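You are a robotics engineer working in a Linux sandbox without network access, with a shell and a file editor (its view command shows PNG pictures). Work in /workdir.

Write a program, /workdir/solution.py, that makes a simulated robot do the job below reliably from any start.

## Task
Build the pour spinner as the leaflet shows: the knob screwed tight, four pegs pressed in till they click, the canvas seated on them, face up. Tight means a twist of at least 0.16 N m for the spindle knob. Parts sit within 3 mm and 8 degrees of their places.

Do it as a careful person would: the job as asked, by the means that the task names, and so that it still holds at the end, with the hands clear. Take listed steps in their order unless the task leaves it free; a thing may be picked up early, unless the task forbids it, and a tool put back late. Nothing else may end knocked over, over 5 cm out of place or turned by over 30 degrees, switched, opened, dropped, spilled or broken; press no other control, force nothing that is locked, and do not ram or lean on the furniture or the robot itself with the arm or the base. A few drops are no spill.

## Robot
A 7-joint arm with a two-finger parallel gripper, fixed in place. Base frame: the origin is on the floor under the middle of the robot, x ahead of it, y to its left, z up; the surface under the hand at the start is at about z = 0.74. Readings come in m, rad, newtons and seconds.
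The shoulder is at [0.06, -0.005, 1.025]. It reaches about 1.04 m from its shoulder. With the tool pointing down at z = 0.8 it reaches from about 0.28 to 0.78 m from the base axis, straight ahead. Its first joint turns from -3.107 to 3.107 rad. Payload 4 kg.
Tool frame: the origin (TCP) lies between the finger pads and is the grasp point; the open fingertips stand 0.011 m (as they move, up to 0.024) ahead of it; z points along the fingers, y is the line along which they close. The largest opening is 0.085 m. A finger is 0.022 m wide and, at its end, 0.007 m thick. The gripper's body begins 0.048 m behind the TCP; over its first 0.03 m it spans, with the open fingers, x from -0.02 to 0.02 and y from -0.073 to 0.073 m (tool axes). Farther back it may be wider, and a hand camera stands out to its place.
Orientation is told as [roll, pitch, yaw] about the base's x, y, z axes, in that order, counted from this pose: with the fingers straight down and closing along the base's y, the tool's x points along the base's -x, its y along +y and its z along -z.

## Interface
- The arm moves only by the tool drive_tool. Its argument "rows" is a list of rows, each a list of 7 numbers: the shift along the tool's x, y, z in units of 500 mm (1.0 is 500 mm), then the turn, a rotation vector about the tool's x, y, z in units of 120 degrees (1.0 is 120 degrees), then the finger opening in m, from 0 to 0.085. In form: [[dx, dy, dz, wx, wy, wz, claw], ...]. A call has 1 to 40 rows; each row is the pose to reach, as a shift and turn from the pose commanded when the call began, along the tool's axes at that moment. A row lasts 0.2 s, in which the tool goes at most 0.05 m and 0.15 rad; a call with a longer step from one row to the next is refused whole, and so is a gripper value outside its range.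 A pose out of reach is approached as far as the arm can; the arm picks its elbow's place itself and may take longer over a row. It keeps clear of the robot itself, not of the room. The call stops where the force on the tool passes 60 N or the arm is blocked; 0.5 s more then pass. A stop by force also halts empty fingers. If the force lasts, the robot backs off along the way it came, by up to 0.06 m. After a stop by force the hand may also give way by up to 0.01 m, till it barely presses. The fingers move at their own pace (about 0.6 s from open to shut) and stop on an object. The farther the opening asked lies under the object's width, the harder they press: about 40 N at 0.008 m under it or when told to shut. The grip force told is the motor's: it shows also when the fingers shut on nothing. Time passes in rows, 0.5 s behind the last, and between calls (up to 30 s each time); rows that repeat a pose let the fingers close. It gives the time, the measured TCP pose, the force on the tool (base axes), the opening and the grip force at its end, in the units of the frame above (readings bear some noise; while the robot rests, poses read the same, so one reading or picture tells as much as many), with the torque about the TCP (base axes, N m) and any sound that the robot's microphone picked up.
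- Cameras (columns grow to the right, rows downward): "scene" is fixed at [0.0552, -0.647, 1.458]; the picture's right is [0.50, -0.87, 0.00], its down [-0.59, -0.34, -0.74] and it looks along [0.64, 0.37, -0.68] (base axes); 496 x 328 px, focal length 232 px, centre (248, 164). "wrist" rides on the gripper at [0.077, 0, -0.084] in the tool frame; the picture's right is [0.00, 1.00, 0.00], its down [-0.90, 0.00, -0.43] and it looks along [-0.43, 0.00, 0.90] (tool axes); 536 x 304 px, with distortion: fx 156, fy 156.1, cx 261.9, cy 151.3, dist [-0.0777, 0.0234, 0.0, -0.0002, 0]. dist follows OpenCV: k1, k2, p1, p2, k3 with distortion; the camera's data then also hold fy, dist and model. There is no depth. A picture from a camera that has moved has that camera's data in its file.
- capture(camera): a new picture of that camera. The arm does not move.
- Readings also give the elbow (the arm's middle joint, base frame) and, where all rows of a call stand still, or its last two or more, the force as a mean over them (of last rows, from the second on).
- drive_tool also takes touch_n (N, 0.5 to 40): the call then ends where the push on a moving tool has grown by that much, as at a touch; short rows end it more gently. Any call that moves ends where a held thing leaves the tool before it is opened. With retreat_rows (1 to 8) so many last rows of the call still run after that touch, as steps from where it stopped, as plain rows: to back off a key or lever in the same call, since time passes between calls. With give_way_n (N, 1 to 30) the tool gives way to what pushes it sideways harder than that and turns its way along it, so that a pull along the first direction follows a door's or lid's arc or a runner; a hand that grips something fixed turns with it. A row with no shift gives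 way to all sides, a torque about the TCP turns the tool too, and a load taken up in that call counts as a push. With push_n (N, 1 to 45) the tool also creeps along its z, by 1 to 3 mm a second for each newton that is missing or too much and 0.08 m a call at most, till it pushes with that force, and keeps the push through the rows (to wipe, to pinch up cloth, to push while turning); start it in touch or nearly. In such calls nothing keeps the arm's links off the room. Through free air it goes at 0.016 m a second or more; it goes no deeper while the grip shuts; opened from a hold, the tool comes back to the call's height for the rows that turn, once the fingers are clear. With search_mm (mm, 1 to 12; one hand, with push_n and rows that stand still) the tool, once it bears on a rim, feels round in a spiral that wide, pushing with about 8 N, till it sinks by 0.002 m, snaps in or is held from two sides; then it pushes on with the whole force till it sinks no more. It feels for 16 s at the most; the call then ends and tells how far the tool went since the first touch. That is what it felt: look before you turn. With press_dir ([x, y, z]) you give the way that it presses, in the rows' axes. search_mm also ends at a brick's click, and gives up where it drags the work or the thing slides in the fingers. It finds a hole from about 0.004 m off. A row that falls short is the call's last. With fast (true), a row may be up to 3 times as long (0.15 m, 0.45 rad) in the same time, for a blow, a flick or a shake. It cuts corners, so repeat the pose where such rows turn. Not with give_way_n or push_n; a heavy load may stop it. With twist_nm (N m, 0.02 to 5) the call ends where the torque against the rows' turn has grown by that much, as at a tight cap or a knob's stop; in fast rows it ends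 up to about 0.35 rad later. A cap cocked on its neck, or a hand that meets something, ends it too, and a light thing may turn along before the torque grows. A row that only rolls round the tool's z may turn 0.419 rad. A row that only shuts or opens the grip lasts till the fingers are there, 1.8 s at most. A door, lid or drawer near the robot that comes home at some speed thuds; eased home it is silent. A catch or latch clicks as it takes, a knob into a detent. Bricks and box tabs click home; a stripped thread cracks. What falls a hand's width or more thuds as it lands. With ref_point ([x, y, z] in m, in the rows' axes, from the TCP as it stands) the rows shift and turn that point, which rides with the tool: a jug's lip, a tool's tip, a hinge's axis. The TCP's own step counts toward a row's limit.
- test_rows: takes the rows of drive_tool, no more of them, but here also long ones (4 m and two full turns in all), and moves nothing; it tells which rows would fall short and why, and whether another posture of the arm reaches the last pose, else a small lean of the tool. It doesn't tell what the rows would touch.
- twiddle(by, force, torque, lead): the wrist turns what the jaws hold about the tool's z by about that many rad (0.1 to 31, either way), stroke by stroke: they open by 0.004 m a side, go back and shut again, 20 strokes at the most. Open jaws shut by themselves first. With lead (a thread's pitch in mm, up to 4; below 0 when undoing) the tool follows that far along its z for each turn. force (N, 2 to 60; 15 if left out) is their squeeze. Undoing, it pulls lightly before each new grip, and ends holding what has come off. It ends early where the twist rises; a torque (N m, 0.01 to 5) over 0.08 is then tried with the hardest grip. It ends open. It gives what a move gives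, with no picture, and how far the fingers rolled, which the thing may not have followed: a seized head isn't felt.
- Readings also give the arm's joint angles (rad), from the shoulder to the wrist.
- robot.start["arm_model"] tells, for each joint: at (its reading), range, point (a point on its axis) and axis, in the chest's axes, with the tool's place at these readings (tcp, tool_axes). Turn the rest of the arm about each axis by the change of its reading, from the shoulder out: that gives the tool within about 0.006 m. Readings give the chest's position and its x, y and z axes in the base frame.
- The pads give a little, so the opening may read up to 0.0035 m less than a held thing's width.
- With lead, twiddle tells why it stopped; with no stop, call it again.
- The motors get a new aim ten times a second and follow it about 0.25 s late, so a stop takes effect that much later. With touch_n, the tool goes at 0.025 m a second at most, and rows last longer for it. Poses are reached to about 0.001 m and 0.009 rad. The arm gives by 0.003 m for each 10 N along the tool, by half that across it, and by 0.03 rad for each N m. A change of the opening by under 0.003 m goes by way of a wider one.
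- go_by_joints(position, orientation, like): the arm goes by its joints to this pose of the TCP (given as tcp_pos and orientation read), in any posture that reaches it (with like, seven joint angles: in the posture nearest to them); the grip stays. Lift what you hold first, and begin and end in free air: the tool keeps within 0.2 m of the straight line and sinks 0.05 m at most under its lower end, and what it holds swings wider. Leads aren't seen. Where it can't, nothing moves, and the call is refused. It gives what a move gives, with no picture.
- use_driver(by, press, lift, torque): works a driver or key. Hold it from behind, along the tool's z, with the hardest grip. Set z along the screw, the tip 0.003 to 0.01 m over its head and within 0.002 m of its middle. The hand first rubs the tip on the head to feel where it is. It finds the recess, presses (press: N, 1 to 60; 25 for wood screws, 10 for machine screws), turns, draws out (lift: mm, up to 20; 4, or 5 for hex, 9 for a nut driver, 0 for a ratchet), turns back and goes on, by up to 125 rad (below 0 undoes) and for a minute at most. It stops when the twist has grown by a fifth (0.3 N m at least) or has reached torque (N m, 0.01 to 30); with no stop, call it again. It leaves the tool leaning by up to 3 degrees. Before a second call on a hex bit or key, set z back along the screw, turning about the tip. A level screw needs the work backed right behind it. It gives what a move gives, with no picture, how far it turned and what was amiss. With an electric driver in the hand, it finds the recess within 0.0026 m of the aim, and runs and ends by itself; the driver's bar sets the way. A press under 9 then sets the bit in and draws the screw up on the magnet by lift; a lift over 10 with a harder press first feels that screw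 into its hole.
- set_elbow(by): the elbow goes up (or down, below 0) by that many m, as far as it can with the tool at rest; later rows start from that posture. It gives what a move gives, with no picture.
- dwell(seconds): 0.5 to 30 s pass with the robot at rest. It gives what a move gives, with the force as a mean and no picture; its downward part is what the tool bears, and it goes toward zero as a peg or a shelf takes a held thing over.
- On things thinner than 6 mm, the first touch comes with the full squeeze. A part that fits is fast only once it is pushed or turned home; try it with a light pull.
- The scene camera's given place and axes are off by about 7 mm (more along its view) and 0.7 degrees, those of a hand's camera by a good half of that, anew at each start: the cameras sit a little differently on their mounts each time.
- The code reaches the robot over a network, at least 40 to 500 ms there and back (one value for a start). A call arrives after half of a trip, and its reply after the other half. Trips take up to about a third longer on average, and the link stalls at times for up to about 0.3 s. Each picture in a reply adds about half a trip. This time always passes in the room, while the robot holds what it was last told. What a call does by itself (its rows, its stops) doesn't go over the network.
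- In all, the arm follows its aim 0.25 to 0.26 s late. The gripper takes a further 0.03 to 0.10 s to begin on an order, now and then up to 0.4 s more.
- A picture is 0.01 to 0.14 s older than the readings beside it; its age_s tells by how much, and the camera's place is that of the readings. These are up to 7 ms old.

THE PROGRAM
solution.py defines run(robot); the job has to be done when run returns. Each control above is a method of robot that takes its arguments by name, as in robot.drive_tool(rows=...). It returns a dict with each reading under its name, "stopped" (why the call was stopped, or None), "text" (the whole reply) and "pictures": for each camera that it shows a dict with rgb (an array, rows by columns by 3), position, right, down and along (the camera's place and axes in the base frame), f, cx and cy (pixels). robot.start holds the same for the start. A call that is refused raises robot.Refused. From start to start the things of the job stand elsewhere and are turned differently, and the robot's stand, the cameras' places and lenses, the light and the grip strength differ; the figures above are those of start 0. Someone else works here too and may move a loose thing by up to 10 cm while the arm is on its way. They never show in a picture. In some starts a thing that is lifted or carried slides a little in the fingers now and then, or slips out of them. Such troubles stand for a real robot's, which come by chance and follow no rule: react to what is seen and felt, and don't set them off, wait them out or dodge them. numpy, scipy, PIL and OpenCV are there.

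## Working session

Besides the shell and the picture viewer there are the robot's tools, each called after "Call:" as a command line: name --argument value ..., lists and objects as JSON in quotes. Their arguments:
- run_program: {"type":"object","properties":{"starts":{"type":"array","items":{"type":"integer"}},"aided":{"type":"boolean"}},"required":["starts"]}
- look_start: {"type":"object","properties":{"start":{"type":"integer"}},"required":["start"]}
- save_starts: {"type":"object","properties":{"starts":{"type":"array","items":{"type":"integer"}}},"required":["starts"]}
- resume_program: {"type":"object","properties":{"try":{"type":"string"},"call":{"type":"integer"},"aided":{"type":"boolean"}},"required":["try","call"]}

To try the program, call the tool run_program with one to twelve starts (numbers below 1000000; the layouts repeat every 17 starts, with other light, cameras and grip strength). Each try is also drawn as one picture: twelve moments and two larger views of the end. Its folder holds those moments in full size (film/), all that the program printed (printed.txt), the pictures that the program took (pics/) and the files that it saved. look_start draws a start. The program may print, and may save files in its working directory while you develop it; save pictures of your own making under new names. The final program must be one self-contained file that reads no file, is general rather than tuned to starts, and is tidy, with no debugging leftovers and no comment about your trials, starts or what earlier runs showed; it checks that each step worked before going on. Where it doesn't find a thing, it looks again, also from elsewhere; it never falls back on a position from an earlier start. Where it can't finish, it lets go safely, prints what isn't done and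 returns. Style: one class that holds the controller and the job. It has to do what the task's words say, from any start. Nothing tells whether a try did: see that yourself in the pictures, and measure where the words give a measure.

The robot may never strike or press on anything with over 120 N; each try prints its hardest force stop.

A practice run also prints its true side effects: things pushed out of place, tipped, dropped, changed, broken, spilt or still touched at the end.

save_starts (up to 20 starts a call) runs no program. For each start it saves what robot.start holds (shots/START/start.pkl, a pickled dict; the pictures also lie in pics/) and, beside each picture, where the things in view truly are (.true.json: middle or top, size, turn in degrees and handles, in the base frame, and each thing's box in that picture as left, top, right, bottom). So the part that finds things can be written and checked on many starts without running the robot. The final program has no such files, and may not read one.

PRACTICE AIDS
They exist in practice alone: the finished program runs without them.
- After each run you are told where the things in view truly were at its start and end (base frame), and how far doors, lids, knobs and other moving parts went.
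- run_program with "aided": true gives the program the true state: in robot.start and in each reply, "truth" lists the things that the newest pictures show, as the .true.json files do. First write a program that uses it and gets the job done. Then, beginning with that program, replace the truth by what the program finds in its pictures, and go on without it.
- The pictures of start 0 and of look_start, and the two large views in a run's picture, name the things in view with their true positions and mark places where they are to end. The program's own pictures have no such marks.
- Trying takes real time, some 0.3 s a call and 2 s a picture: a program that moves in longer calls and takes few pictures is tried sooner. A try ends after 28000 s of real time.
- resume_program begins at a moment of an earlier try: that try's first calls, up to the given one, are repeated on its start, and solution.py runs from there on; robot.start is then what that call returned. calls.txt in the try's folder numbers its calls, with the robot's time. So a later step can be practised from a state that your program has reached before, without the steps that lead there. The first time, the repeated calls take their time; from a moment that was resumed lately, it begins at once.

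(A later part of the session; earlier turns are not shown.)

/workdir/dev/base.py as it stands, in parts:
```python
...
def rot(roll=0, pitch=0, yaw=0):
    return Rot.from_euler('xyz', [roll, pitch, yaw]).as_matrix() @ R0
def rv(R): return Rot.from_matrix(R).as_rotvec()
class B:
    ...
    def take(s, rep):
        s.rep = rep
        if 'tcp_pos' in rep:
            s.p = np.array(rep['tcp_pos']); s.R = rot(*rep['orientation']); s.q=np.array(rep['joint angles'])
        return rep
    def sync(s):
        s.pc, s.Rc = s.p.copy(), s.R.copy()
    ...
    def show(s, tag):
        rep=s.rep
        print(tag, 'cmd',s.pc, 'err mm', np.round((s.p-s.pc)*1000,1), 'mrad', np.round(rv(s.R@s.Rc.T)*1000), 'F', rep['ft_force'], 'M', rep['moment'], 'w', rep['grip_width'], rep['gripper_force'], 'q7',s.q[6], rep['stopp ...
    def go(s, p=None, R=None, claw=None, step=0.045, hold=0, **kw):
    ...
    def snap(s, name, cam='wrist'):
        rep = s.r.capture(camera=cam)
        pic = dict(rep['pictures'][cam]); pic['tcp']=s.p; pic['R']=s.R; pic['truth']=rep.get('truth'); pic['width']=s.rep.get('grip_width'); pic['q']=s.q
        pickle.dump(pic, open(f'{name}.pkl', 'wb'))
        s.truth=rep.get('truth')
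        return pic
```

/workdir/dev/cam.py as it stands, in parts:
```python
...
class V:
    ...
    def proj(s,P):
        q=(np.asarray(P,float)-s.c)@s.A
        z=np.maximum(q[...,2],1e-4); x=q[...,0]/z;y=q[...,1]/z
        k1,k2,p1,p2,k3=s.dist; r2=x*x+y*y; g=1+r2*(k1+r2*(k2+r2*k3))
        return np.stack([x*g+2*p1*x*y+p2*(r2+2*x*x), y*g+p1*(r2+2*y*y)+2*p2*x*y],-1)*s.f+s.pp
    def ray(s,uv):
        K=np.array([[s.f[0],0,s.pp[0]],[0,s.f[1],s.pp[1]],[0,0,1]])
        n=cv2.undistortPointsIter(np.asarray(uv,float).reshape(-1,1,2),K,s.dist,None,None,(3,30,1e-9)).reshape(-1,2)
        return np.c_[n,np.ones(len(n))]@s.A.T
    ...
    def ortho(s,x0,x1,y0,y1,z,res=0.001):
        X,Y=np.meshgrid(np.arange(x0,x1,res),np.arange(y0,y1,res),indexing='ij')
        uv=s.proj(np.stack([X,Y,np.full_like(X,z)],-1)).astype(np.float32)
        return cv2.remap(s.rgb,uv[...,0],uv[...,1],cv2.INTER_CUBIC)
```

View /workdir/v/a.png

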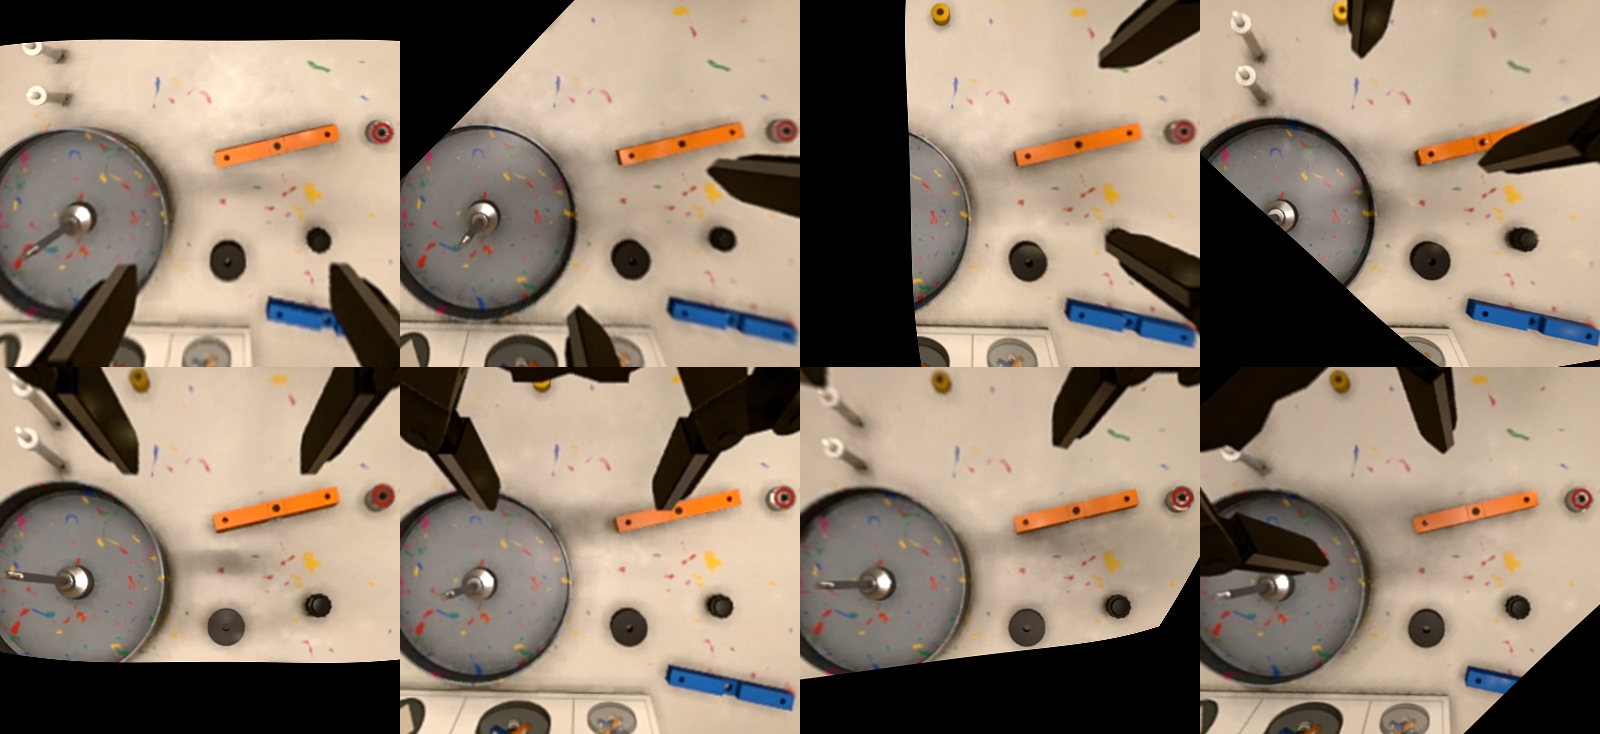

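View /workdir/v/b.png

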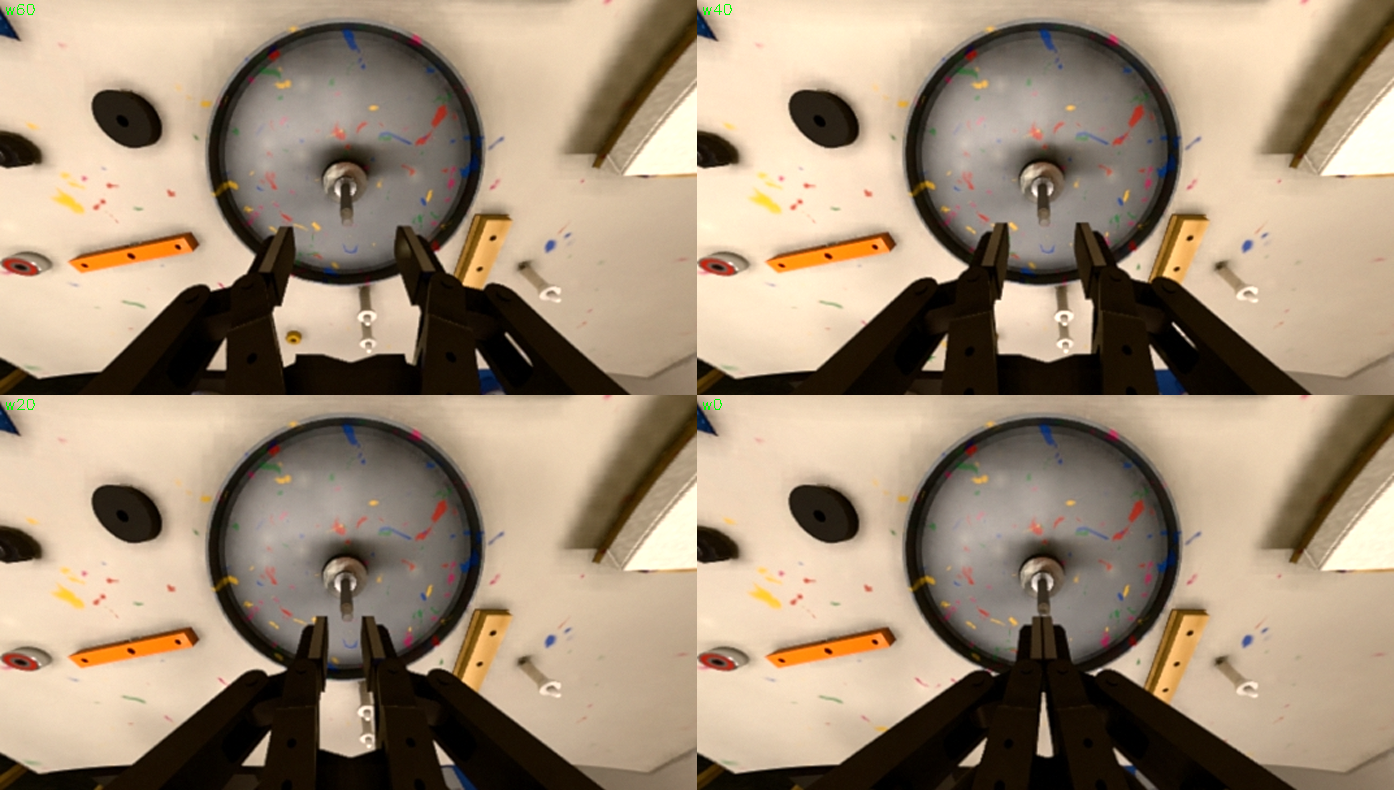

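```bash
cd /workdir; cat > dev/ba.py <<'EOF'
import sys;sys.path.insert(0,'dev')
from cam import *
from scipy.optimize import least_squares
import copy
def chroma(im):
    f=im.astype(np.float32)+8
    l=np.log(f); return np.dstack([l[...,0]-l[...,1],l[...,2]-l[...,1],0.5*l[...,1]])
def tracks(vs,box,res=0.001,z=0.74):
    O=[v.ortho(*box,z,res) for v in vs]
    C=[chroma(o) for o in O]
    valid=[cv2.erode((o.max(2)>45).astype(np.uint8),np.ones((31,31))) for o in O]
    out=[];taken=[]
    for i in range(len(vs)):
        c=C[i][...,:2]; s=np.linalg.norm(cv2.GaussianBlur(c,(0,0),2)-cv2.GaussianBlur(c,(0,0),8),axis=2)
        pk=(s==cv2.dilate(s,np.ones((17,17))))&(s>0.08)&(valid[i]>0)
        for a,b in zip(*np.nonzero(pk)):
            if min(a,b)<25 or a>=s.shape[0]-25 or b>=s.shape[1]-25: continue
            if any(abs(a-t[0])<14 and abs(b-t[1])<14 for t in taken): continue
            T=C[i][a-10:a+11,b-10:b+11]; tr=[]
            for j in range(len(vs)):
                if not valid[j][a,b]: continue
                m=cv2.matchTemplate(C[j][a-24:a+25,b-24:b+25],T,cv2.TM_CCOEFF_NORMED)
                y,x=np.unravel_index(m.argmax(),m.shape)
                if m[y,x]<0.85 or min(x,y)==0 or max(x,y)==28: continue
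                dy=(m[y-1,x]-m[y+1,x])/(2*(m[y-1,x]-2*m[y,x]+m[y+1,x])); dx=(m[y,x-1]-m[y,x+1])/(2*(m[y,x-1]-2*m[y,x]+m[y,x+1]))
                P=np.array([box[0]+(a+y-14+dy)*res,box[2]+(b+x-14+dx)*res,z])
                tr.append((j,vs[j].proj(P)))
            if len(tr)>=3: out.append(tr); taken.append((a,b))
    return out
def solve(vs,tr,free_views=False,free_f=False):
    nv=len(vs)
    vi=np.array([j for t in tr for j,_ in t]); ti=np.array([k for k,t in enumerate(tr) for _ in t]); uv=np.array([u for t in tr for _,u in t])
    def views(x):
        out=[]
        for j,v in enumerate(vs):
            w=copy.copy(v); w.c=v.c+v.A@x[:3]*1e-3; w.A=v.A@Rot.from_rotvec(x[3:6]*1e-3).as_matrix()
            if free_f: w.f=v.f*(1+x[6]*1e-3); w.pp=v.pp+x[7:9]*0.1
            if free_views:
                d=x[9+6*j:15+6*j]; w.c=w.c+d[:3]*1e-3; w.A=Rot.from_rotvec(d[3:]*1e-3).as_matrix()@w.A
            out.append(w)
        return out
    wt=np.ones(len(vi))
    def pts(ws):
        D=np.zeros((len(vi),3));C=D.copy()
        for j,w in enumerate(ws):
            m=vi==j
            if m.any(): D[m]=w.ray(uv[m]);C[m]=w.c
        D/=np.linalg.norm(D,axis=1)[:,None]
        M=(np.eye(3)-D[:,:,None]*D[:,None,:])*wt[:,None,None]
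        A=np.zeros((len(tr),3,3));b=np.zeros((len(tr),3))
        np.add.at(A,ti,M);np.add.at(b,ti,np.einsum('nij,nj->ni',M,C))
        return np.linalg.solve(A+1e-9*np.eye(3),b[...,None])[...,0]
    def res(x):
        ws=views(x);P=pts(ws);r=np.zeros_like(uv)
        for j,w in enumerate(ws):
            m=vi==j; r[m]=w.proj(P[ti[m]])-uv[m]
        return r,P
    x=np.zeros(9+6*nv*free_views)
    prior=np.r_[[5]*3,[10]*3,[10]*3,([0.5]*3+[1.5]*3)*nv*free_views]
    for it in range(3):
        o=least_squares(lambda x:np.r_[(res(x)[0]*np.sqrt(wt)[:,None]).ravel()/0.2,x/prior],x,max_nfev=6); x=o.x
        r,P=res(x); e=np.linalg.norm(r,axis=1); wt=1/(1+(e/0.3)**2)
    sd=np.sqrt(np.diag(np.linalg.inv(o.jac.T@o.jac)))
    return x,sd,e,P,views(x)
if __name__=='__main__':
  for d in ['runs/004_start0/','runs/004_start2/']:
    vs=[V(d+f'c{i}.pkl') for i in range(10)]
    tr=tracks(vs,(0.3,0.85,-0.5,0.15)); print(len(tr),sum(map(len,tr)))
    for fv,ff in [(0,0),(0,1),(1,0),(1,1)]:
        x,sd,e,P,ws=solve(vs,tr,fv,ff)
        print(fv,ff,np.round(x[:9],2),np.round(sd[:9],2),'med px',np.median(e).round(3),'z',np.percentile(P[:,2],[10,25,50,75]))
        if fv and not ff: print(np.round(x[9:].reshape(-1,6),2))
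EOF
python3 dev/ba.py
```

```text
95 623
0 0 [-1.74  0.7   6.99  1.04  1.08  2.84  0.    0.    0.  ] [ 0.09  0.1   0.11  0.32  0.25  0.35 10.   10.   10.  ] med px 0.15 z [0.7407 0.7411 0.7504 0.7512]
0 1 [-2.13  0.46  6.83  1.6   0.75  2.99  0.63 -2.69 -2.21] [0.15 0.15 0.2  0.52 0.29 0.36 0.7  0.83 1.22] med px 0.144 z [0.7407 0.741  0.7505 0.7512]
1 0 [-1.88  0.8   6.07  1.28  1.81  2.42  0.    0.    0.  ] [ 0.26  0.38  1.03  0.68  1.01  2.18 10.   10.   10.  ] med px 0.11 z [0.7405 0.7409 0.7503 0.751 ]
[[-0.03 -0.11  0.27  0.21 -0.47  0.03]
 [-0.06 -0.21  0.18 -0.49 -0.88  0.  ]
 [-0.22  0.23  0.21 -0.53  0.77  0.79]
 [ 0.07  0.23  0.04 -0.35  0.27  0.42]
 [ 0.    0.02 -0.19  0.39 -0.11  0.06]
 [ 0.23  0.08 -0.27 -0.22 -0.13 -0.41]
 [ 0.07 -0.16 -0.05 -0.17  0.06 -0.77]
 [ 0.07 -0.11 -0.19  0.31  0.26  0.52]
 [ 0.03 -0.01  0.05  0.4  -0.26 -0.59]
 [-0.16  0.02 -0.06  0.35 -0.25 -0.11]]
1 1 [-2.43 -0.13  6.21  2.39  1.45  2.24  0.66 -3.56 -6.39] [0.34 0.46 1.22 0.98 1.02 2.18 1.4  1.33 1.99] med px 0.098 z [0.7405 0.7407 0.75   0.7505]
96 472
0 0 [ 5.21 -2.55  4.49  0.94  4.87 -2.16  0.    0.    0.  ] [ 0.11  0.12  0.13  0.34  0.31  0.43 10.   10.   10.  ] med px 0.148 z [0.7413 0.7418 0.7502 0.7518]
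0 1 [ 4.44 -2.71  4.44  1.93  4.49 -1.89 -0.23 -4.88 -2.79] [0.18 0.17 0.24 0.64 0.35 0.44 0.86 0.88 1.48] med px 0.139 z [0.7414 0.7418 0.7504 0.752 ]
1 0 [ 5.06 -2.37  3.39  0.83  5.34 -1.73  0.   -0.   -0.  ] [ 0.28  0.4   1.05  0.72  1.07  2.23 10.   10.   10.  ] med px 0.095 z [0.7417 0.7422 0.7506 0.7518]
[[-0.06  0.07  0.06  0.57 -0.48  0.25]
 [ 0.19  0.12 -0.04 -0.6   0.07 -0.67]
 [-0.15 -0.2  -0.24  0.34 -0.08  0.26]
 [-0.05 -0.22 -0.08  0.36  0.08 -0.46]
 [-0.22 -0.08 -0.24  0.55  0.32  0.21]
 [ 0.04 -0.09  0.16 -0.29 -0.58 -0.4 ]
 [ 0.11  0.38 -0.12  0.14  0.39  0.18]
 [ 0.11  0.28 -0.03  0.28  0.07  0.87]
 [-0.04 -0.13  0.24 -0.88  0.33 -0.58]
 [ 0.09 -0.12  0.29  0.25 -0.38 -0.03]]
1 1 [ 4.18 -2.99  3.13  1.48  4.76 -1.28  2.2  -5.54 -4.23] [0.35 0.49 1.26 1.07 1.08 2.24 1.62 1.39 2.23] med px 0.083 z [0.7418 0.7421 0.7509 0.7521]
```

```bash
cd /workdir; cat >> dev/base.py <<'EOF'
    def find(s,name,near=None):
        L=[t for t in s.truth if name in t['name']]
        if near is not None: L.sort(key=lambda t:np.linalg.norm(np.array(t['centre'][:2])-np.array(near[:2])))
        return L[0] if L else None
    def tell(s,name,near=None):
        t=s.find(name,near); print('   TRUE',name,t and (t['centre'],t['yaw'],t['tilt'],t['foot_top_z']))
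        return t
    def fly(s,p,R,claw=None,z=0.93):
        if claw is not None: s.claw=claw
        pts=[([s.pc[0],s.pc[1],max(z,s.pc[2])],s.Rc,s.claw),([p[0],p[1],max(z,p[2])],R,s.claw),(p,R,s.claw)]
        rows=s.rows(pts)
        s.take(s.r.drive_tool(rows=rows)); s.pc,s.Rc=np.array(p,float),R; s.show('fly')
        if s.rep['stopped'] or np.linalg.norm(s.p-s.pc)>0.008: print(s.rep['text'][:300]); s.sync()
def tip(w): return 0.0105+np.sqrt(0.0571**2-(0.0376-(0.085-w)/2)**2)-0.043
def Y(yaw,tilt=0): return rot(0,tilt,np.pi+yaw)
import builtins
_log=open('log.txt','w')
def print(*a): builtins.print(*a,file=_log,flush=True)
EOF
cat dev/base.py > solution.py; cat >> solution.py <<'EOF'
def run(robot):
    b = B(robot); b.truth=robot.start['truth']
    T={t['name']:t for t in b.truth}
    S=np.array([0.621,-0.32,0])
    b.go([0.5,-0.1,0.95], Y(-1.6)); b.go([0.42,-0.1,0.95], Y(0),claw=0)
    b.go([0.42,-0.1,0.775]); b.go([0.42,-0.1,0.755],touch_n=3); b.go(b.pc+[0,0,0.03],claw=0.06)
    b.go([0.42,-0.1,0.745],touch_n=3);b.go(b.pc+[0,0,0.03],claw=0.085);b.go([0.42,-0.1,0.745],touch_n=3)
    def pick(name,w,yaw=0,off=0,tilt=0):
        c=np.array(T[name]['centre']); R=Y(yaw,tilt)
        b.fly([c[0],c[1],0.83],R,claw=min(0.085,w+0.025)); b.snap('pre_'+name[:4]); t=b.tell(name); c=np.array(t['centre'])
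        if off: yaw=(np.radians(t['yaw'])+np.pi/2)%np.pi-np.pi/2; R=Y(yaw,tilt)
        g=np.array([c[0]-off*np.cos(yaw),c[1]-off*np.sin(yaw),0.7415+tip(w)])
        b.go(g+[0,0,0.03],R); b.go(g,step=0.015); b.go(claw=0,hold=1); b.go(g+[0,0,0.05]); b.snap('in_'+name[:4]); b.tell(name)
        return g[2]-0.74
    def put(name,w,h,yaw=0,off=0):
        R=Y(yaw); p=S-[off*np.cos(yaw),off*np.sin(yaw),0]
        b.fly(p+[0,0,0.836+h],R); b.snap('over_'+name[:4]); b.tell(name)
        b.go(p+[0,0,0.76+h],touch_n=6); b.snap('on_'+name[:4]); b.tell(name)
        print('  bottom at',b.p[2]-h)
        if name=='spindle knob': return
        b.go(claw=w+0.015); b.go(b.pc+[0,0,0.07]); b.snap('done_'+name[:4]); b.tell(name)
    put('ball bearing',0.033,pick('ball bearing',0.033))
    put('hub disc',0.05,pick('hub disc',0.05))
    put('blue spinner arm',0.022,pick('blue spinner arm',0.022,1.3,0.028),1.57,0.028)
    put('orange spinner arm',0.022,pick('orange spinner arm',0.022,-1.3,0.028),0,0.028)
    put('brass collar',0.025,pick('brass collar',0.025))
    put('spindle knob',0.033,pick('spindle knob',0.033))
EOF
```

```text
(no output)
```

Call:
run_program --starts '[0]' --aided true

```text
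start 0: the program ran to its end; ended at 137 s after 89 calls; force stops 0; side effects: spin knob is still touched; picture: runs/005_start0/film.png
truly, at the start (base frame, m): ball bearing middle [0.501, 0.108, 0.745], turned -154.0 degrees; hub disc middle [0.684, -0.111, 0.747], turned -69.0 degrees; brass collar middle [0.331, -0.234, 0.745], turned 91.0 degrees; blue spinner arm middle [0.771, 0.033, 0.747], turned -102.0 degrees; orange spinner arm middle [0.519, -0.042, 0.747], turned 103.0 degrees; square canvas middle [0.719, -0.624, 0.788], turned -89.0 degrees; canvas peg middle [0.486, -0.575, 0.767], turned -162.0 degrees; canvas peg middle [0.371, -0.54, 0.75], turned 111.0 degrees; canvas peg middle [0.388, -0.355, 0.767], turned 135.0 degrees; canvas peg middle [0.451, -0.349, 0.767], turned -141.0 degrees; spindle knob middle [0.654, 0.019, 0.749], turned 99.0 degrees; spinner base middle [0.621, -0.32, 0.785], turned -90.0 degrees
truly, at the end (base frame, m): ball bearing middle [0.5, 0.109, 0.745], turned -143.0 degrees; hub disc middle [0.621, -0.321, 0.777], turned -69.0 degrees; brass collar middle [0.642, -0.263, 0.755], turned 85.0 degrees; blue spinner arm middle [0.572, -0.304, 0.761], turned -76.0 degrees; orange spinner arm middle [0.621, -0.321, 0.791], turned 180.0 degrees; square canvas middle [0.719, -0.624, 0.788], turned -89.0 degrees; canvas peg middle [0.486, -0.575, 0.767], turned -162.0 degrees; canvas peg middle [0.371, -0.54, 0.75], turned 111.0 degrees; canvas peg middle [0.388, -0.355, 0.767], turned 135.0 degrees; canvas peg middle [0.451, -0.349, 0.767], turned -141.0 degrees; spindle knob middle [0.621, -0.321, 0.838], turned 101.0 degrees; spinner base middle [0.621, -0.321, 0.785], turned -90.0 degrees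; pour spinner leaflet middle [0.874, -0.291, 0.873], turned -91.0 degrees; peg rack middle [0.475, -0.498, 0.748], turned -91.0 degrees; canvas rest middle [0.719, -0.624, 0.76], turned -89.0 degrees
```

```bash
cd /workdir; d=$(ls -d runs/* | tail -1); cat $d/log.txt | sed -e 's/mrad \[[^]]*\]//; s/q7 [-0-9.]*//; s/{.mean force.*}//' | cut -c1-330
```

```text
go cmd [ 0.5  -0.1   0.95] err mm [-0.3  0.1  0.6]  F [-0.2, -0.7, -0.6] M [-0.03, -0.02, -0.03] w 0.0851 0.0  None t 3.2 
go cmd [ 0.42 -0.1   0.95] err mm [ 0.3 -0.6  0.3]  F [-0.1, 0.3, -0.6] M [0.06, 0.01, 0.02] w 0.0001 30.0  None t 6.3 
go cmd [ 0.42  -0.1    0.775] err mm [ 0.3  2.2 -0.7]  F [0.7, 0.4, 0.1] M [-0.02, -0.02, -0.02] w 0.0001 30.4  None t 8.0 
go cmd [ 0.42  -0.1    0.755] err mm [0.4 1.1 8.9]  F [-0.6, -0.2, 0.6] M [-0.02, 0.01, -0.01] w 0.0001 30.9  stopped in row 1: the force on the tool changed by as much as was asked; the commanded pose now lies on the row's line, as far along as the tool got t 9.5 {'stopped in row 1': "the force on the tool changed by as much as
   TEXT ['tcp_pos: [0.4204, -0.0989, 0.7639]', 'orientation: [0.002, 0.0, 3.138]', "joints allow a turn about the tool's z of: [4.538, -4.014]", "stopped in row 1: the force on the tool changed by as much as was asked; the commanded pose now lies on the row's line, as far along as the tool got"]
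go cmd [ 0.4204 -0.0989  0.7939] err mm [ 0.5 -0.2  1.2]  F [0.4, -0.4, 0.1] M [0.0, 0.03, 0.02] w 0.0604 0.0  None t 10.4 
go cmd [ 0.42  -0.1    0.745] err mm [ 0.5  0.1 13.7]  F [-0.1, 0.5, 2.1] M [0.04, 0.02, 0.01] w 0.0604 0.1  stopped in row 2: the force on the tool changed by as much as was asked; the commanded pose now lies on the row's line, as far along as the tool got t 12.9 {'stopped in row 2': "the force on the tool changed by as much as
   TEXT ['tcp_pos: [0.4205, -0.0999, 0.7587]', 'orientation: [0.002, 0.0, 3.138]', "joints allow a turn about the tool's z of: [4.538, -4.014]", "stopped in row 2: the force on the tool changed by as much as was asked; the commanded pose now lies on the row's line, as far along as the tool got"]
go cmd [ 0.4205 -0.0999  0.7887] err mm [-0.1  0.1  0.4]  F [0.6, 0.5, 0.3] M [0.04, 0.0, -0.04] w 0.0852 0.1  None t 13.8 
go cmd [ 0.42  -0.1    0.745] err mm [ 1.5 -1.8  6. ]  F [0.3, -0.3, 1.1] M [0.04, 0.0, -0.01] w 0.0852 0.1  stopped in row 1: the force on the tool changed by as much as was asked; the commanded pose now lies on the row's line, as far along as the tool got t 16.5 {'stopped in row 1': "the force on the tool changed by as much as
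   TEXT ['tcp_pos: [0.4215, -0.1018, 0.751]', 'orientation: [0.0, 0.0, 3.138]', "joints allow a turn about the tool's z of: [4.538, -4.014]", "stopped in row 1: the force on the tool changed by as much as was asked; the commanded pose now lies on the row's line, as far along as the tool got"]
fly cmd [0.501 0.108 0.83 ] err mm [-4.4  2.5 -0.9]  F [-0.3, 0.8, 0.4] M [-0.04, -0.03, 0.01] w 0.0581 0.1  None t 19.6 
   TRUE ball bearing ([0.501, 0.108, 0.745], -154.0, 0, [0.74, 0.751])
go cmd [0.501  0.108  0.7949] err mm [-4.1  1.3 -0.8]  F [0.5, 0.4, 0.7] M [-0.01, 0.0, -0.06] w 0.0581 0.1  None t 20.8 
go cmd [0.501  0.108  0.7649] err mm [-3.   2.3 -1. ]  F [-0.2, 0.6, 0.3] M [0.01, -0.01, 0.03] w 0.0581 0.0  None t 22.1 
go cmd [0.501  0.108  0.7649] err mm [-2.9  2.1 -0.6]  F [1.0, 0.3, -0.2] M [0.02, 0.01, -0.02] w 0.0344 40.0  None t 23.6 
go cmd [0.501  0.108  0.8149] err mm [-3.   1.9 -0.2]  F [0.1, 0.3, 0.3] M [-0.04, 0.02, 0.03] w 0.0221 3.3  None t 24.8 
   TRUE ball bearing ([0.5, 0.109, 0.745], -143.0, 0, [0.74, 0.751])
fly cmd [ 0.621  -0.32    0.8609] err mm [-120.9  430.8  -43.8]  F [0.4, 0.1, 2.0] M [-0.07, 0.11, 0.01] w 0.0 31.8  stopped in row 1: the held thing left the tool; the commanded pose is now the measured one t 25.9 {'stopped in row 1': 'the held thing left the tool; the commanded pose is now the measured one'}
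time_s: 25.9
tcp_pos: [0.5001, 0.1108, 0.8171]
orientation: [-0.003, 0.007, -3.14]
ft_force: [0.4, 0.1, 2.0]
moment: [-0.07, 0.11, 0.01]
grip_width: 0.0
gripper_force: 31.8
joint angles: [0.079, 0.648, -0.244, 1.798, 0.223, 0.716, -0.442]
elbow: [0.3117, 0.0163, 1.3609]
joints allow a turn about the
   TRUE ball bearing ([0.5, 0.109, 0.745], -143.0, 0, [0.74, 0.751])
go cmd [ 0.621  -0.32    0.7849] err mm [-39.6 131.3   5.5]  F [-0.3, 1.3, 1.1] M [0.03, 0.07, 0.04] w 0.0 31.5  stopped in row 8: the force on the tool changed by as much as was asked; the commanded pose now lies on the row's line, as far along as the tool got t 39.9 {'stopped in row 8': "the force on the tool changed by as muc
   TEXT ['tcp_pos: [0.5814, -0.1887, 0.7904]', 'orientation: [-0.002, -0.001, -3.14]', "joints allow a turn about the tool's z of: [4.014, -3.491]", "stopped in row 8: the force on the tool changed by as much as was asked; the commanded pose now lies on the row's line, as far along as the tool got"]
   TRUE ball bearing ([0.5, 0.109, 0.745], -143.0, 0, [0.74, 0.751])
  bottom at 0.7654906984482903
go cmd [ 0.5814 -0.1887  0.7904] err mm [-0.4 -0.6 -1. ]  F [0.0, -0.4, 0.3] M [0.01, -0.03, -0.01] w 0.048 0.1  None t 41.6 
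go cmd [ 0.5814 -0.1887  0.8604] err mm [-0.1 -0.9  1.4]  F [0.5, 0.1, -0.1] M [0.0, -0.03, 0.02] w 0.048 0.1  None t 42.7 
   TRUE ball bearing ([0.5, 0.109, 0.745], -143.0, 0, [0.74, 0.751])
fly cmd [ 0.684 -0.111  0.83 ] err mm [ 1.2 -1.  -0.9]  F [-0.4, 0.0, -1.3] M [0.03, -0.01, -0.03] w 0.0748 0.0  None t 45.4 
   TRUE hub disc ([0.684, -0.111, 0.747], -69.0, 0, [0.74, 0.754])
go cmd [ 0.684  -0.111   0.7924] err mm [ 0.7 -2.3 -1.2]  F [0.0, 0.1, 0.3] M [-0.04, 0.04, -0.02] w 0.0748 0.2  None t 47.4 
go cmd [ 0.684  -0.111   0.7624] err mm [ 1.6 -2.2  1.3]  F [-0.3, -0.7, -0.4] M [0.0, 0.01, 0.05] w 0.0748 0.1  None t 48.7 
go cmd [ 0.684  -0.111   0.7624] err mm [ 1.5 -2.2  1.5]  F [-1.1, 0.6, 2.3] M [0.02, 0.0, 0.0] w 0.0495 39.4  None t 51.0 
go cmd [ 0.684  -0.111   0.8124] err mm [ 2.2 -2.4  0.8]  F [0.1, 0.8, -0.5] M [0.01, 0.01, 0.01] w 0.0495 40.0  None t 52.9 
   TRUE hub disc ([0.684, -0.114, 0.795], -71.0, 0, [0.788, 0.802])
fly cmd [ 0.621  -0.32    0.8584] err mm [ 1.  -1.7  1.8]  F [0.0, 1.2, 0.0] M [0.0, 0.02, 0.0] w 0.0495 39.2  None t 56.7 
   TRUE hub disc ([0.62, -0.322, 0.843], -71.0, 0, [0.836, 0.85])
go cmd [ 0.621  -0.32    0.7824] err mm [ 1.3 -1.2 11.7]  F [2.2, 0.5, 0.5] M [0.03, 0.0, 0.04] w 0.0495 39.0  stopped in row 2: the force on the tool changed by as much as was asked; the commanded pose now lies on the row's line, as far along as the tool got t 60.9 {'stopped in row 2': "the force on the tool changed by as much 
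   TEXT ['tcp_pos: [0.6223, -0.3212, 0.7941]', 'orientation: [0.002, 0.007, -3.138]', "joints allow a turn about the tool's z of: [4.014, -2.967]", "stopped in row 2: the force on the tool changed by as much as was asked; the commanded pose now lies on the row's line, as far along as the tool got"]
   TRUE hub disc ([0.62, -0.321, 0.777], -71.0, 0, [0.77, 0.784])
  bottom at 0.7716547008615351
go cmd [ 0.6223 -0.3212  0.7941] err mm [-2.3  0.1  0.2]  F [-0.1, -1.3, 1.0] M [0.01, -0.01, 0.01] w 0.0656 0.0  None t 62.3 
go cmd [ 0.6223 -0.3212  0.8641] err mm [-2.   0.2 -0.4]  F [0.4, 0.6, -1.4] M [0.02, 0.02, -0.01] w 0.0656 0.2  None t 63.4 
   TRUE hub disc ([0.62, -0.321, 0.777], -71.0, 0, [0.77, 0.784])
fly cmd [0.771 0.033 0.83 ] err mm [ -8.4 -26.3  97.5]  F [0.1, -0.2, -0.9] M [0.02, -0.04, -0.02] w 0.0475 0.1  None t 67.5 {'out of reach, approached as far as the arm can': 'row 12 (row 12: joint 4 at its end (1 is at the shoulder); short by 0.029 m and 0.087 rad)'}
time_s: 67.5
tcp_pos: [0.7626, 0.0067, 0.9275]
orientation: [-0.003, 0.0, -1.934]
ft_force: [0.1, -0.2, -0.9]
moment: [0.02, -0.04, -0.02]
grip_width: 0.0475
gripper_force: 0.1
joint angles: [0.002, 1.267, -0.349, 0.04, 0.346, 1.84, 1.19]
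elbow: [0.4612, -0.0046, 1.1546]
out of reach, approached as 
   TRUE blue spinner arm ([0.771, 0.033, 0.747], -102.0, 0, [0.74, 0.754])
go cmd [0.7652 0.0056 0.7958] err mm [-3.3 -1.1  0.3]  F [0.2, 0.1, -0.4] M [-0.02, -0.02, 0.02] w 0.0475 0.0  None t 69.5 
go cmd [0.7652 0.0056 0.7658] err mm [-1.8 -0.8  1.9]  F [0.1, -0.5, -0.1] M [0.02, 0.0, -0.03] w 0.0475 0.0  None t 70.8 
go cmd [0.7652 0.0056 0.7658] err mm [-1.9 -0.9  1.5]  F [1.6, -0.4, -0.3] M [-0.05, -0.01, -0.02] w 0.0219 39.7  None t 72.3 
go cmd [0.7652 0.0056 0.8158] err mm [-3.1 -0.8  2. ]  F [-0.5, 0.1, 0.2] M [-0.03, 0.03, -0.02] w 0.0219 40.2  None t 73.5 
   TRUE blue spinner arm ([0.769, 0.033, 0.798], -103.0, 0, [0.791, 0.805])
fly cmd [ 0.621  -0.348   0.8618] err mm [-4.5  0.9  1.5]  F [0.0, -0.9, 0.1] M [-0.03, -0.01, 0.0] w 0.0219 40.0  None t 77.6 
   TRUE blue spinner arm ([0.617, -0.318, 0.843], -91.0, 0, [0.836, 0.851])
go cmd [ 0.621  -0.348   0.7858] err mm [-4.6  1.2 71.7]  F [-0.6, -0.4, 0.5] M [0.02, 0.03, -0.01] w 0.0219 40.3  stopped in row 1: the force on the tool changed by as much as was asked; the commanded pose now lies on the row's line, as far along as the tool got t 79.4 {'stopped in row 1': "the force on the tool changed by as m
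   TEXT ['tcp_pos: [0.6164, -0.3468, 0.8575]', 'orientation: [0.0, 0.0, -1.578]', "joints allow a turn about the tool's z of: [5.411, -1.222]", "stopped in row 1: the force on the tool changed by as much as was asked; the commanded pose now lies on the row's line, as far along as the tool got"]
   TRUE blue spinner arm ([0.617, -0.318, 0.837], -91.0, 0, [0.83, 0.844])
  bottom at 0.8317267668702936
go cmd [ 0.6164 -0.3468  0.8575] err mm [ 0.   0.1 -0.1]  F [0.4, -0.4, 0.3] M [0.01, 0.0, -0.03] w 0.0366 0.1  None t 80.8 
go cmd [ 0.6164 -0.3468  0.9275] err mm [-0.7 -1.6 -1.3]  F [0.0, 0.4, 0.2] M [0.02, -0.03, 0.0] w 0.0366 0.1  None t 82.7 
   TRUE blue spinner arm ([0.572, -0.304, 0.761], -76.0, 90, [0.75, 0.772])
fly cmd [ 0.519 -0.042  0.83 ] err mm [-0.8 -1.7  0.1]  F [1.0, -0.2, 0.0] M [-0.04, -0.04, 0.02] w 0.0468 0.0  None t 89.5 
   TRUE orange spinner arm ([0.519, -0.042, 0.747], 103.0, 0, [0.74, 0.754])
go cmd [ 0.5127 -0.0147  0.7958] err mm [-0.1 -0.5 -0.5]  F [-0.9, -0.1, 0.5] M [0.01, 0.01, 0.03] w 0.0468 0.2  None t 90.9 
go cmd [ 0.5127 -0.0147  0.7658] err mm [ 0.6 -0.6 -1.7]  F [0.2, -0.2, 0.5] M [0.0, -0.01, -0.01] w 0.0468 0.1  None t 92.2 
go cmd [ 0.5127 -0.0147  0.7658] err mm [ 1.  -0.8 -1.4]  F [-1.2, 0.6, -0.5] M [0.0, 0.0, 0.02] w 0.0219 39.7  None t 93.7 
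go cmd [ 0.5127 -0.0147  0.8158] err mm [ 0.7 -1.6 -0.4]  F [0.0, -0.4, -1.1] M [0.05, -0.01, 0.0] w 0.0219 40.6  None t 95.0 
   TRUE orange spinner arm ([0.519, -0.042, 0.798], 103.0, 0, [0.791, 0.805])
fly cmd [ 0.593  -0.32    0.8618] err mm [ 0.9 -1.2 -1.2]  F [0.3, 1.5, -0.1] M [-0.05, 0.0, -0.01] w 0.0219 39.3  None t 99.1 
   TRUE orange spinner arm ([0.621, -0.321, 0.843], 180.0, 0, [0.836, 0.85])
go cmd [ 0.593  -0.32    0.7858] err mm [ 1.2 -1.3 22.5]  F [-0.7, 0.7, 1.3] M [0.01, -0.02, 0.02] w 0.0219 39.7  stopped in row 2: the force on the tool changed by as much as was asked; the commanded pose now lies on the row's line, as far along as the tool got t 102.7 {'stopped in row 2': "the force on the tool changed by as m
   TEXT ['tcp_pos: [0.5942, -0.3213, 0.8083]', 'orientation: [0.002, 0.002, 3.14]', "joints allow a turn about the tool's z of: [4.014, -2.967]", "stopped in row 2: the force on the tool changed by as much as was asked; the commanded pose now lies on the row's line, as far along as the tool got"]
   TRUE orange spinner arm ([0.621, -0.322, 0.791], 180.0, 0, [0.784, 0.798])
  bottom at 0.7825267668702935
go cmd [ 0.5942 -0.3213  0.8083] err mm [-0.1  0.   0. ]  F [-0.3, -0.1, -0.4] M [-0.02, 0.0, 0.01] w 0.0374 0.0  None t 104.2 
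go cmd [ 0.5942 -0.3213  0.8783] err mm [-1.1  1.1  0.1]  F [0.5, -0.5, -0.7] M [0.03, -0.03, -0.01] w 0.0374 0.1  None t 105.3 
   TRUE orange spinner arm ([0.621, -0.321, 0.791], 180.0, 0, [0.784, 0.798])
fly cmd [ 0.331 -0.234  0.83 ] err mm [-1.6 -0.9  1. ]  F [-0.1, 0.1, 0.5] M [-0.02, 0.0, -0.04] w 0.0505 0.1  None t 108.7 
   TRUE brass collar ([0.331, -0.234, 0.745], 91.0, 0, [0.74, 0.75])
go cmd [ 0.331  -0.234   0.7956] err mm [-1.8 -0.3  0. ]  F [0.1, 0.7, -0.3] M [-0.02, 0.02, 0.01] w 0.0505 0.0  None t 109.9 
go cmd [ 0.331  -0.234   0.7656] err mm [-1.8 -0.5  1.4]  F [-0.1, -0.5, -0.4] M [-0.04, 0.01, 0.01] w 0.0505 0.1  None t 111.2 
go cmd [ 0.331  -0.234   0.7656] err mm [-2.  -0.5  1.5]  F [0.6, 0.4, 1.0] M [0.0, 0.0, 0.03] w 0.026 39.4  None t 112.7 
go cmd [ 0.331  -0.234   0.8156] err mm [-0.9 -0.8  1.9]  F [0.0, 0.1, -0.6] M [0.0, 0.02, 0.0] w 0.026 39.7  None t 114.0 
   TRUE brass collar ([0.332, -0.235, 0.795], 91.0, 0, [0.79, 0.8])
fly cmd [ 0.621  -0.32    0.8616] err mm [-0.9  2.5 -1.8]  F [-0.1, 0.2, -0.7] M [-0.01, 0.0, 0.01] w 0.026 40.4  None t 117.6 
   TRUE brass collar ([0.622, -0.317, 0.837], 91.0, 0, [0.832, 0.842])
go cmd [ 0.621  -0.32    0.7856] err mm [-0.5  2.4 71.9]  F [0.2, 0.3, 0.0] M [0.0, 0.01, 0.05] w 0.026 39.9  stopped in row 1: the force on the tool changed by as much as was asked; the commanded pose now lies on the row's line, as far along as the tool got t 119.3 {'stopped in row 1': "the force on the tool changed by as much 
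   TEXT ['tcp_pos: [0.6205, -0.3176, 0.8575]', 'orientation: [-0.003, 0.0, -3.136]', "joints allow a turn about the tool's z of: [4.014, -2.793]", "stopped in row 1: the force on the tool changed by as much as was asked; the commanded pose now lies on the row's line, as far along as the tool got"]
   TRUE brass collar ([0.623, -0.318, 0.835], 91.0, 0, [0.83, 0.84])
  bottom at 0.8319080394402173
go cmd [ 0.6205 -0.3176  0.8575] err mm [ 0.   0.  -0.1]  F [-0.9, 0.1, -0.1] M [0.0, -0.02, 0.02] w 0.0394 0.0  None t 120.7 
go cmd [ 0.6205 -0.3176  0.9275] err mm [1.4 0.5 1.8]  F [0.1, -0.3, -0.9] M [0.0, 0.03, 0.02] w 0.0394 0.0  None t 121.8 
   TRUE brass collar ([0.642, -0.263, 0.755], 85.0, 0, [0.75, 0.76])
fly cmd [0.654 0.019 0.83 ] err mm [ 0.7 -1.9  1.2]  F [-0.2, 0.2, 0.7] M [0.02, -0.04, -0.03] w 0.0577 0.1  None t 125.2 
   TRUE spindle knob ([0.654, 0.019, 0.749], 99.0, 0, [0.74, 0.757])
go cmd [0.654  0.019  0.7949] err mm [-0.4 -3.  -0.3]  F [-0.5, -0.5, 0.3] M [0.01, -0.01, 0.01] w 0.0577 0.1  None t 126.6 
go cmd [0.654  0.019  0.7649] err mm [ 0.3 -2.   1.8]  F [-1.1, 0.2, 0.3] M [0.03, 0.0, 0.0] w 0.0577 0.0  None t 127.9 
go cmd [0.654  0.019  0.7649] err mm [ 0.3 -2.1  2.2]  F [-0.2, -1.3, -0.2] M [0.0, 0.0, 0.03] w 0.0338 39.7  None t 129.5 
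go cmd [0.654  0.019  0.8149] err mm [ 0.  -2.   1.4]  F [-0.5, -0.3, -1.0] M [-0.02, -0.03, 0.0] w 0.0338 39.5  None t 130.6 
   TRUE spindle knob ([0.654, 0.017, 0.799], 100.0, 1, [0.79, 0.808])
fly cmd [ 0.621  -0.32    0.8609] err mm [ 1.8 -0.8  2.4]  F [-0.3, 1.0, -0.5] M [-0.03, -0.01, -0.01] w 0.0338 39.2  None t 134.3 
   TRUE spindle knob ([0.622, -0.321, 0.845], 100.0, 1, [0.836, 0.854])
go cmd [ 0.621  -0.32    0.7849] err mm [ 1.2 -0.8 70.6]  F [-0.5, -1.2, -0.9] M [-0.04, 0.04, 0.01] w 0.0331 38.7  stopped in row 1: the force on the tool changed by as much as was asked; the commanded pose now lies on the row's line, as far along as the tool got t 136.2 {'stopped in row 1': "the force on the tool changed by as
   TEXT ['tcp_pos: [0.6222, -0.3208, 0.8555]', 'orientation: [0.002, -0.002, 3.138]', "joints allow a turn about the tool's z of: [4.014, -2.793]", "stopped in row 1: the force on the tool changed by as much as was asked; the commanded pose now lies on the row's line, as far along as the tool got"]
   TRUE spindle knob ([0.621, -0.321, 0.838], 101.0, 1, [0.828, 0.847])
  bottom at 0.8305906984482904
```

```bash
cd /workdir; cat dev/base.py > solution.py; cat >> solution.py <<'EOF'
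def run(robot):
    b = B(robot)
    def cam():
        pic=robot.capture(camera='wrist')['pictures']['wrist']
        A=np.array([pic['right'],pic['down'],pic['along']]).T
        M=np.array([[0,1,0],[-0.9031,0,-0.4296],[-0.4296,0,0.9031]]).T
        R=A@M.T; p=pic['position']-R@np.array([0.0767,0,-0.0856])
        return p,R
    def rep(tag):
        p,R=cam(); print(tag,'read',np.round((b.p-b.pc)*1e3,1),'cam',np.round((p-b.pc)*1e3,1),np.round(rv(R@b.Rc.T)*1e3,1))
    b.go([0.5,-0.1,0.95], Y(-1.6))
    for P in [[0.62,-0.32,0.87],[0.4,0.1,0.8]]:
        b.go(P,Y(0)); rep('move')
        for i in range(3):
            b.take(robot.dwell(seconds=0.5)); rep('dwell')
        for d in [[0.0004,0,0]]*3+[[0,0.0004,0]]*3+[[0,0,-0.003]]*3+[[-0.001,0,0]]*2+[[0,-0.001,0]]*2:
            b.go(b.pc+d); rep(str(d))
        b.go(hold=2); rep('still')
        b.go(b.pc+[0,0,0.02],step=0.005); rep('slow')
        b.go(b.pc-[0,0,0.02],step=0.005,hold=2); rep('slowhold')
EOF
```

```text
(no output)
```

Call:
run_program --starts '[1]'

```text
start 1: the program ran to its end; ended at 54 s after 81 calls; force stops 0; side effects: none; picture: runs/006_start1/film.png
truly, at the start (base frame, m): ball bearing middle [0.474, -0.147, 0.745], turned -57.0 degrees; hub disc middle [0.348, -0.086, 0.747], turned 93.0 degrees; brass collar middle [0.657, -0.133, 0.745], turned -20.0 degrees; blue spinner arm middle [0.611, -0.191, 0.747], turned -1.0 degrees; orange spinner arm middle [0.641, -0.011, 0.747], turned 80.0 degrees; square canvas middle [0.672, -0.743, 0.788], turned -97.0 degrees; canvas peg middle [0.393, -0.524, 0.767], turned 2.0 degrees; canvas peg middle [0.696, -0.623, 0.767], turned -118.0 degrees; canvas peg middle [0.338, -0.574, 0.767], turned -3.0 degrees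; canvas peg middle [0.362, -0.431, 0.767], turned -117.0 degrees; spindle knob middle [0.717, -0.037, 0.749], turned 9.0 degrees; spinner base middle [0.621, -0.37, 0.785], turned -90.0 degrees
truly, at the end (base frame, m): ball bearing middle [0.474, -0.147, 0.745], turned -57.0 degrees; hub disc middle [0.348, -0.086, 0.747], turned 93.0 degrees; brass collar middle [0.657, -0.133, 0.745], turned -20.0 degrees; blue spinner arm middle [0.611, -0.191, 0.747], turned -1.0 degrees; orange spinner arm middle [0.641, -0.011, 0.747], turned 80.0 degrees; square canvas middle [0.672, -0.743, 0.788], turned -97.0 degrees; canvas peg middle [0.696, -0.623, 0.767], turned -118.0 degrees; spindle knob middle [0.717, -0.037, 0.749], turned 9.0 degrees
```

```bash
cd /workdir; d=$(ls -d runs/* | tail -1); grep -v '^go' $d/log.txt
```

```text
move read [ 1.8 -0.8 -0.2] cam [ 1.8 -0.1 -0.7] [ 2.2  0.  -1.6]
dwell read [ 1.3 -0.6 -1. ] cam [ 1.7  0.  -1. ] [ 0.9 -1.2 -3.2]
dwell read [ 1.3 -0.6 -1. ] cam [ 1.7  0.  -1. ] [ 0.9 -1.1 -3.2]
dwell read [ 1.3 -0.6 -1. ] cam [ 1.7  0.  -1. ] [ 0.9 -1.1 -3.2]
[0.0004, 0, 0] read [ 0.9 -0.6 -1. ] cam [ 1.3  0.  -1. ] [ 0.9 -1.1 -3.2]
[0.0004, 0, 0] read [ 0.6 -0.6  0.1] cam [ 1.  -0.2  0.1] [ 0.6 -1.3 -3.2]
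[0.0004, 0, 0] read [0.5 0.6 0.1] cam [ 0.7  1.2 -0.1] [ 0.6 -0.8 -2.9]
[0, 0.0004, 0] read [0.6 0.1 0.4] cam [0.7 0.6 0.2] [ 0.5 -1.1 -3.1]
[0, 0.0004, 0] read [ 0.5 -0.3  0.3] cam [0.7 0.2 0.1] [ 0.5 -1.  -3.1]
[0, 0.0004, 0] read [ 0.7  0.1 -0.3] cam [1.1 0.9 0. ] [ 0.8 -1.1 -2.8]
[0, 0, -0.003] read [ 0.7  0.  -0.1] cam [0.9 1.  0. ] [ 0.6 -0.7 -2.9]
[0, 0, -0.003] read [ 0.6 -1.   0.6] cam [ 0.7 -0.2  0.3] [ 0.5 -1.6 -3.2]
[0, 0, -0.003] read [ 0.8 -0.5  1. ] cam [1.  0.  0.8] [ 0.6 -1.1 -3.2]
[-0.001, 0, 0] read [-0.2 -1.   0.6] cam [ 0.1 -0.5  0.8] [ 0.2 -1.2 -3.5]
[-0.001, 0, 0] read [-0.2 -0.7 -0.3] cam [-0.   0.2 -0.1] [ 0.6 -1.  -3.4]
[0, -0.001, 0] read [ 0.6 -0.9 -0.2] cam [ 0.9 -0.3  0. ] [ 0.3 -1.2 -3.2]
[0, -0.001, 0] read [ 0.3 -0.8 -0.1] cam [ 0.5 -0.4 -0.1] [ 0.7 -1.4 -3.3]
still read [ 0.4 -0.6 -0.2] cam [ 0.5 -0.2 -0.1] [ 0.7 -1.3 -3.1]
slow read [0.3 0.1 0.2] cam [0.6 0.6 0.2] [ 0.3 -1.9 -2.9]
slowhold read [ 0.1 -0.3 -0.1] cam [0.4 0.1 0.1] [ 0.7 -1.2 -3.3]
move read [ 0.1  1.5 -0.1] cam [ 0.5  2.3 -0.1] [ 0.4 -1.2 -2.9]
dwell read [ 0.   1.5 -0.2] cam [ 0.5  2.2 -0.2] [ 0.3 -1.  -2.7]
dwell read [ 0.1  1.5 -0.1] cam [ 0.5  2.2 -0.2] [ 0.3 -1.1 -2.8]
dwell read [ 0.1  1.5 -0.1] cam [ 0.5  2.2 -0.2] [ 0.3 -1.  -2.7]
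[0.0004, 0, 0] read [ 0.5  1.3 -0.2] cam [0.8 2.  0. ] [ 0.2 -1.  -3.2]
[0.0004, 0, 0] read [ 0.1  1.3 -0.1] cam [0.4 2.  0.1] [ 0.2 -1.1 -3.3]
[0.0004, 0, 0] read [-0.   0.8 -0.1] cam [0.3 1.5 0. ] [ 0.3 -0.9 -3.3]
[0, 0.0004, 0] read [-0.   0.4 -0.1] cam [0.2 1.  0.2] [ 0.8 -1.3 -2.8]
[0, 0.0004, 0] read [-0.   0.  -0.1] cam [0.2 0.6 0.2] [ 0.8 -1.2 -2.7]
[0, 0.0004, 0] read [-0.  -0.4 -0.1] cam [0.2 0.2 0.2] [ 0.8 -1.3 -2.7]
[0, 0, -0.003] read [0.1 0.1 0.2] cam [0.5 0.8 0.1] [ 0.6 -1.1 -2.7]
[0, 0, -0.003] read [ 0.7  0.4 -0.6] cam [ 1.   0.7 -0.4] [ 0.5 -0.7 -3.3]
[0, 0, -0.003] read [ 0.2  0.5 -0.7] cam [ 0.2  1.1 -0.6] [ 0.2 -0.4 -3.5]
[-0.001, 0, 0] read [ 1.3  0.6 -0.5] cam [ 1.4  1.2 -0.4] [ 0.5 -1.2 -3.2]
[-0.001, 0, 0] read [ 1.2  1.1 -0.6] cam [ 1.5  1.5 -0.4] [ 0.4 -1.5 -3. ]
[0, -0.001, 0] read [0.3 0.1 0.8] cam [0.7 0.8 0.6] [ 0.6 -1.5 -3.4]
[0, -0.001, 0] read [0.5 0.6 0. ] cam [0.8 1.1 0.2] [ 0.6 -0.6 -3.1]
still read [0.6 0.7 0.2] cam [0.9 1.2 0.3] [ 0.6 -0.9 -3.1]
slow read [ 0.5  0.8 -0.1] cam [ 0.7  1.7 -0.1] [ 0.9 -1.8 -3.3]
slowhold read [-0.1  0.5  0.2] cam [0.5 1.1 0. ] [ 0.5 -1.1 -2.9]
```

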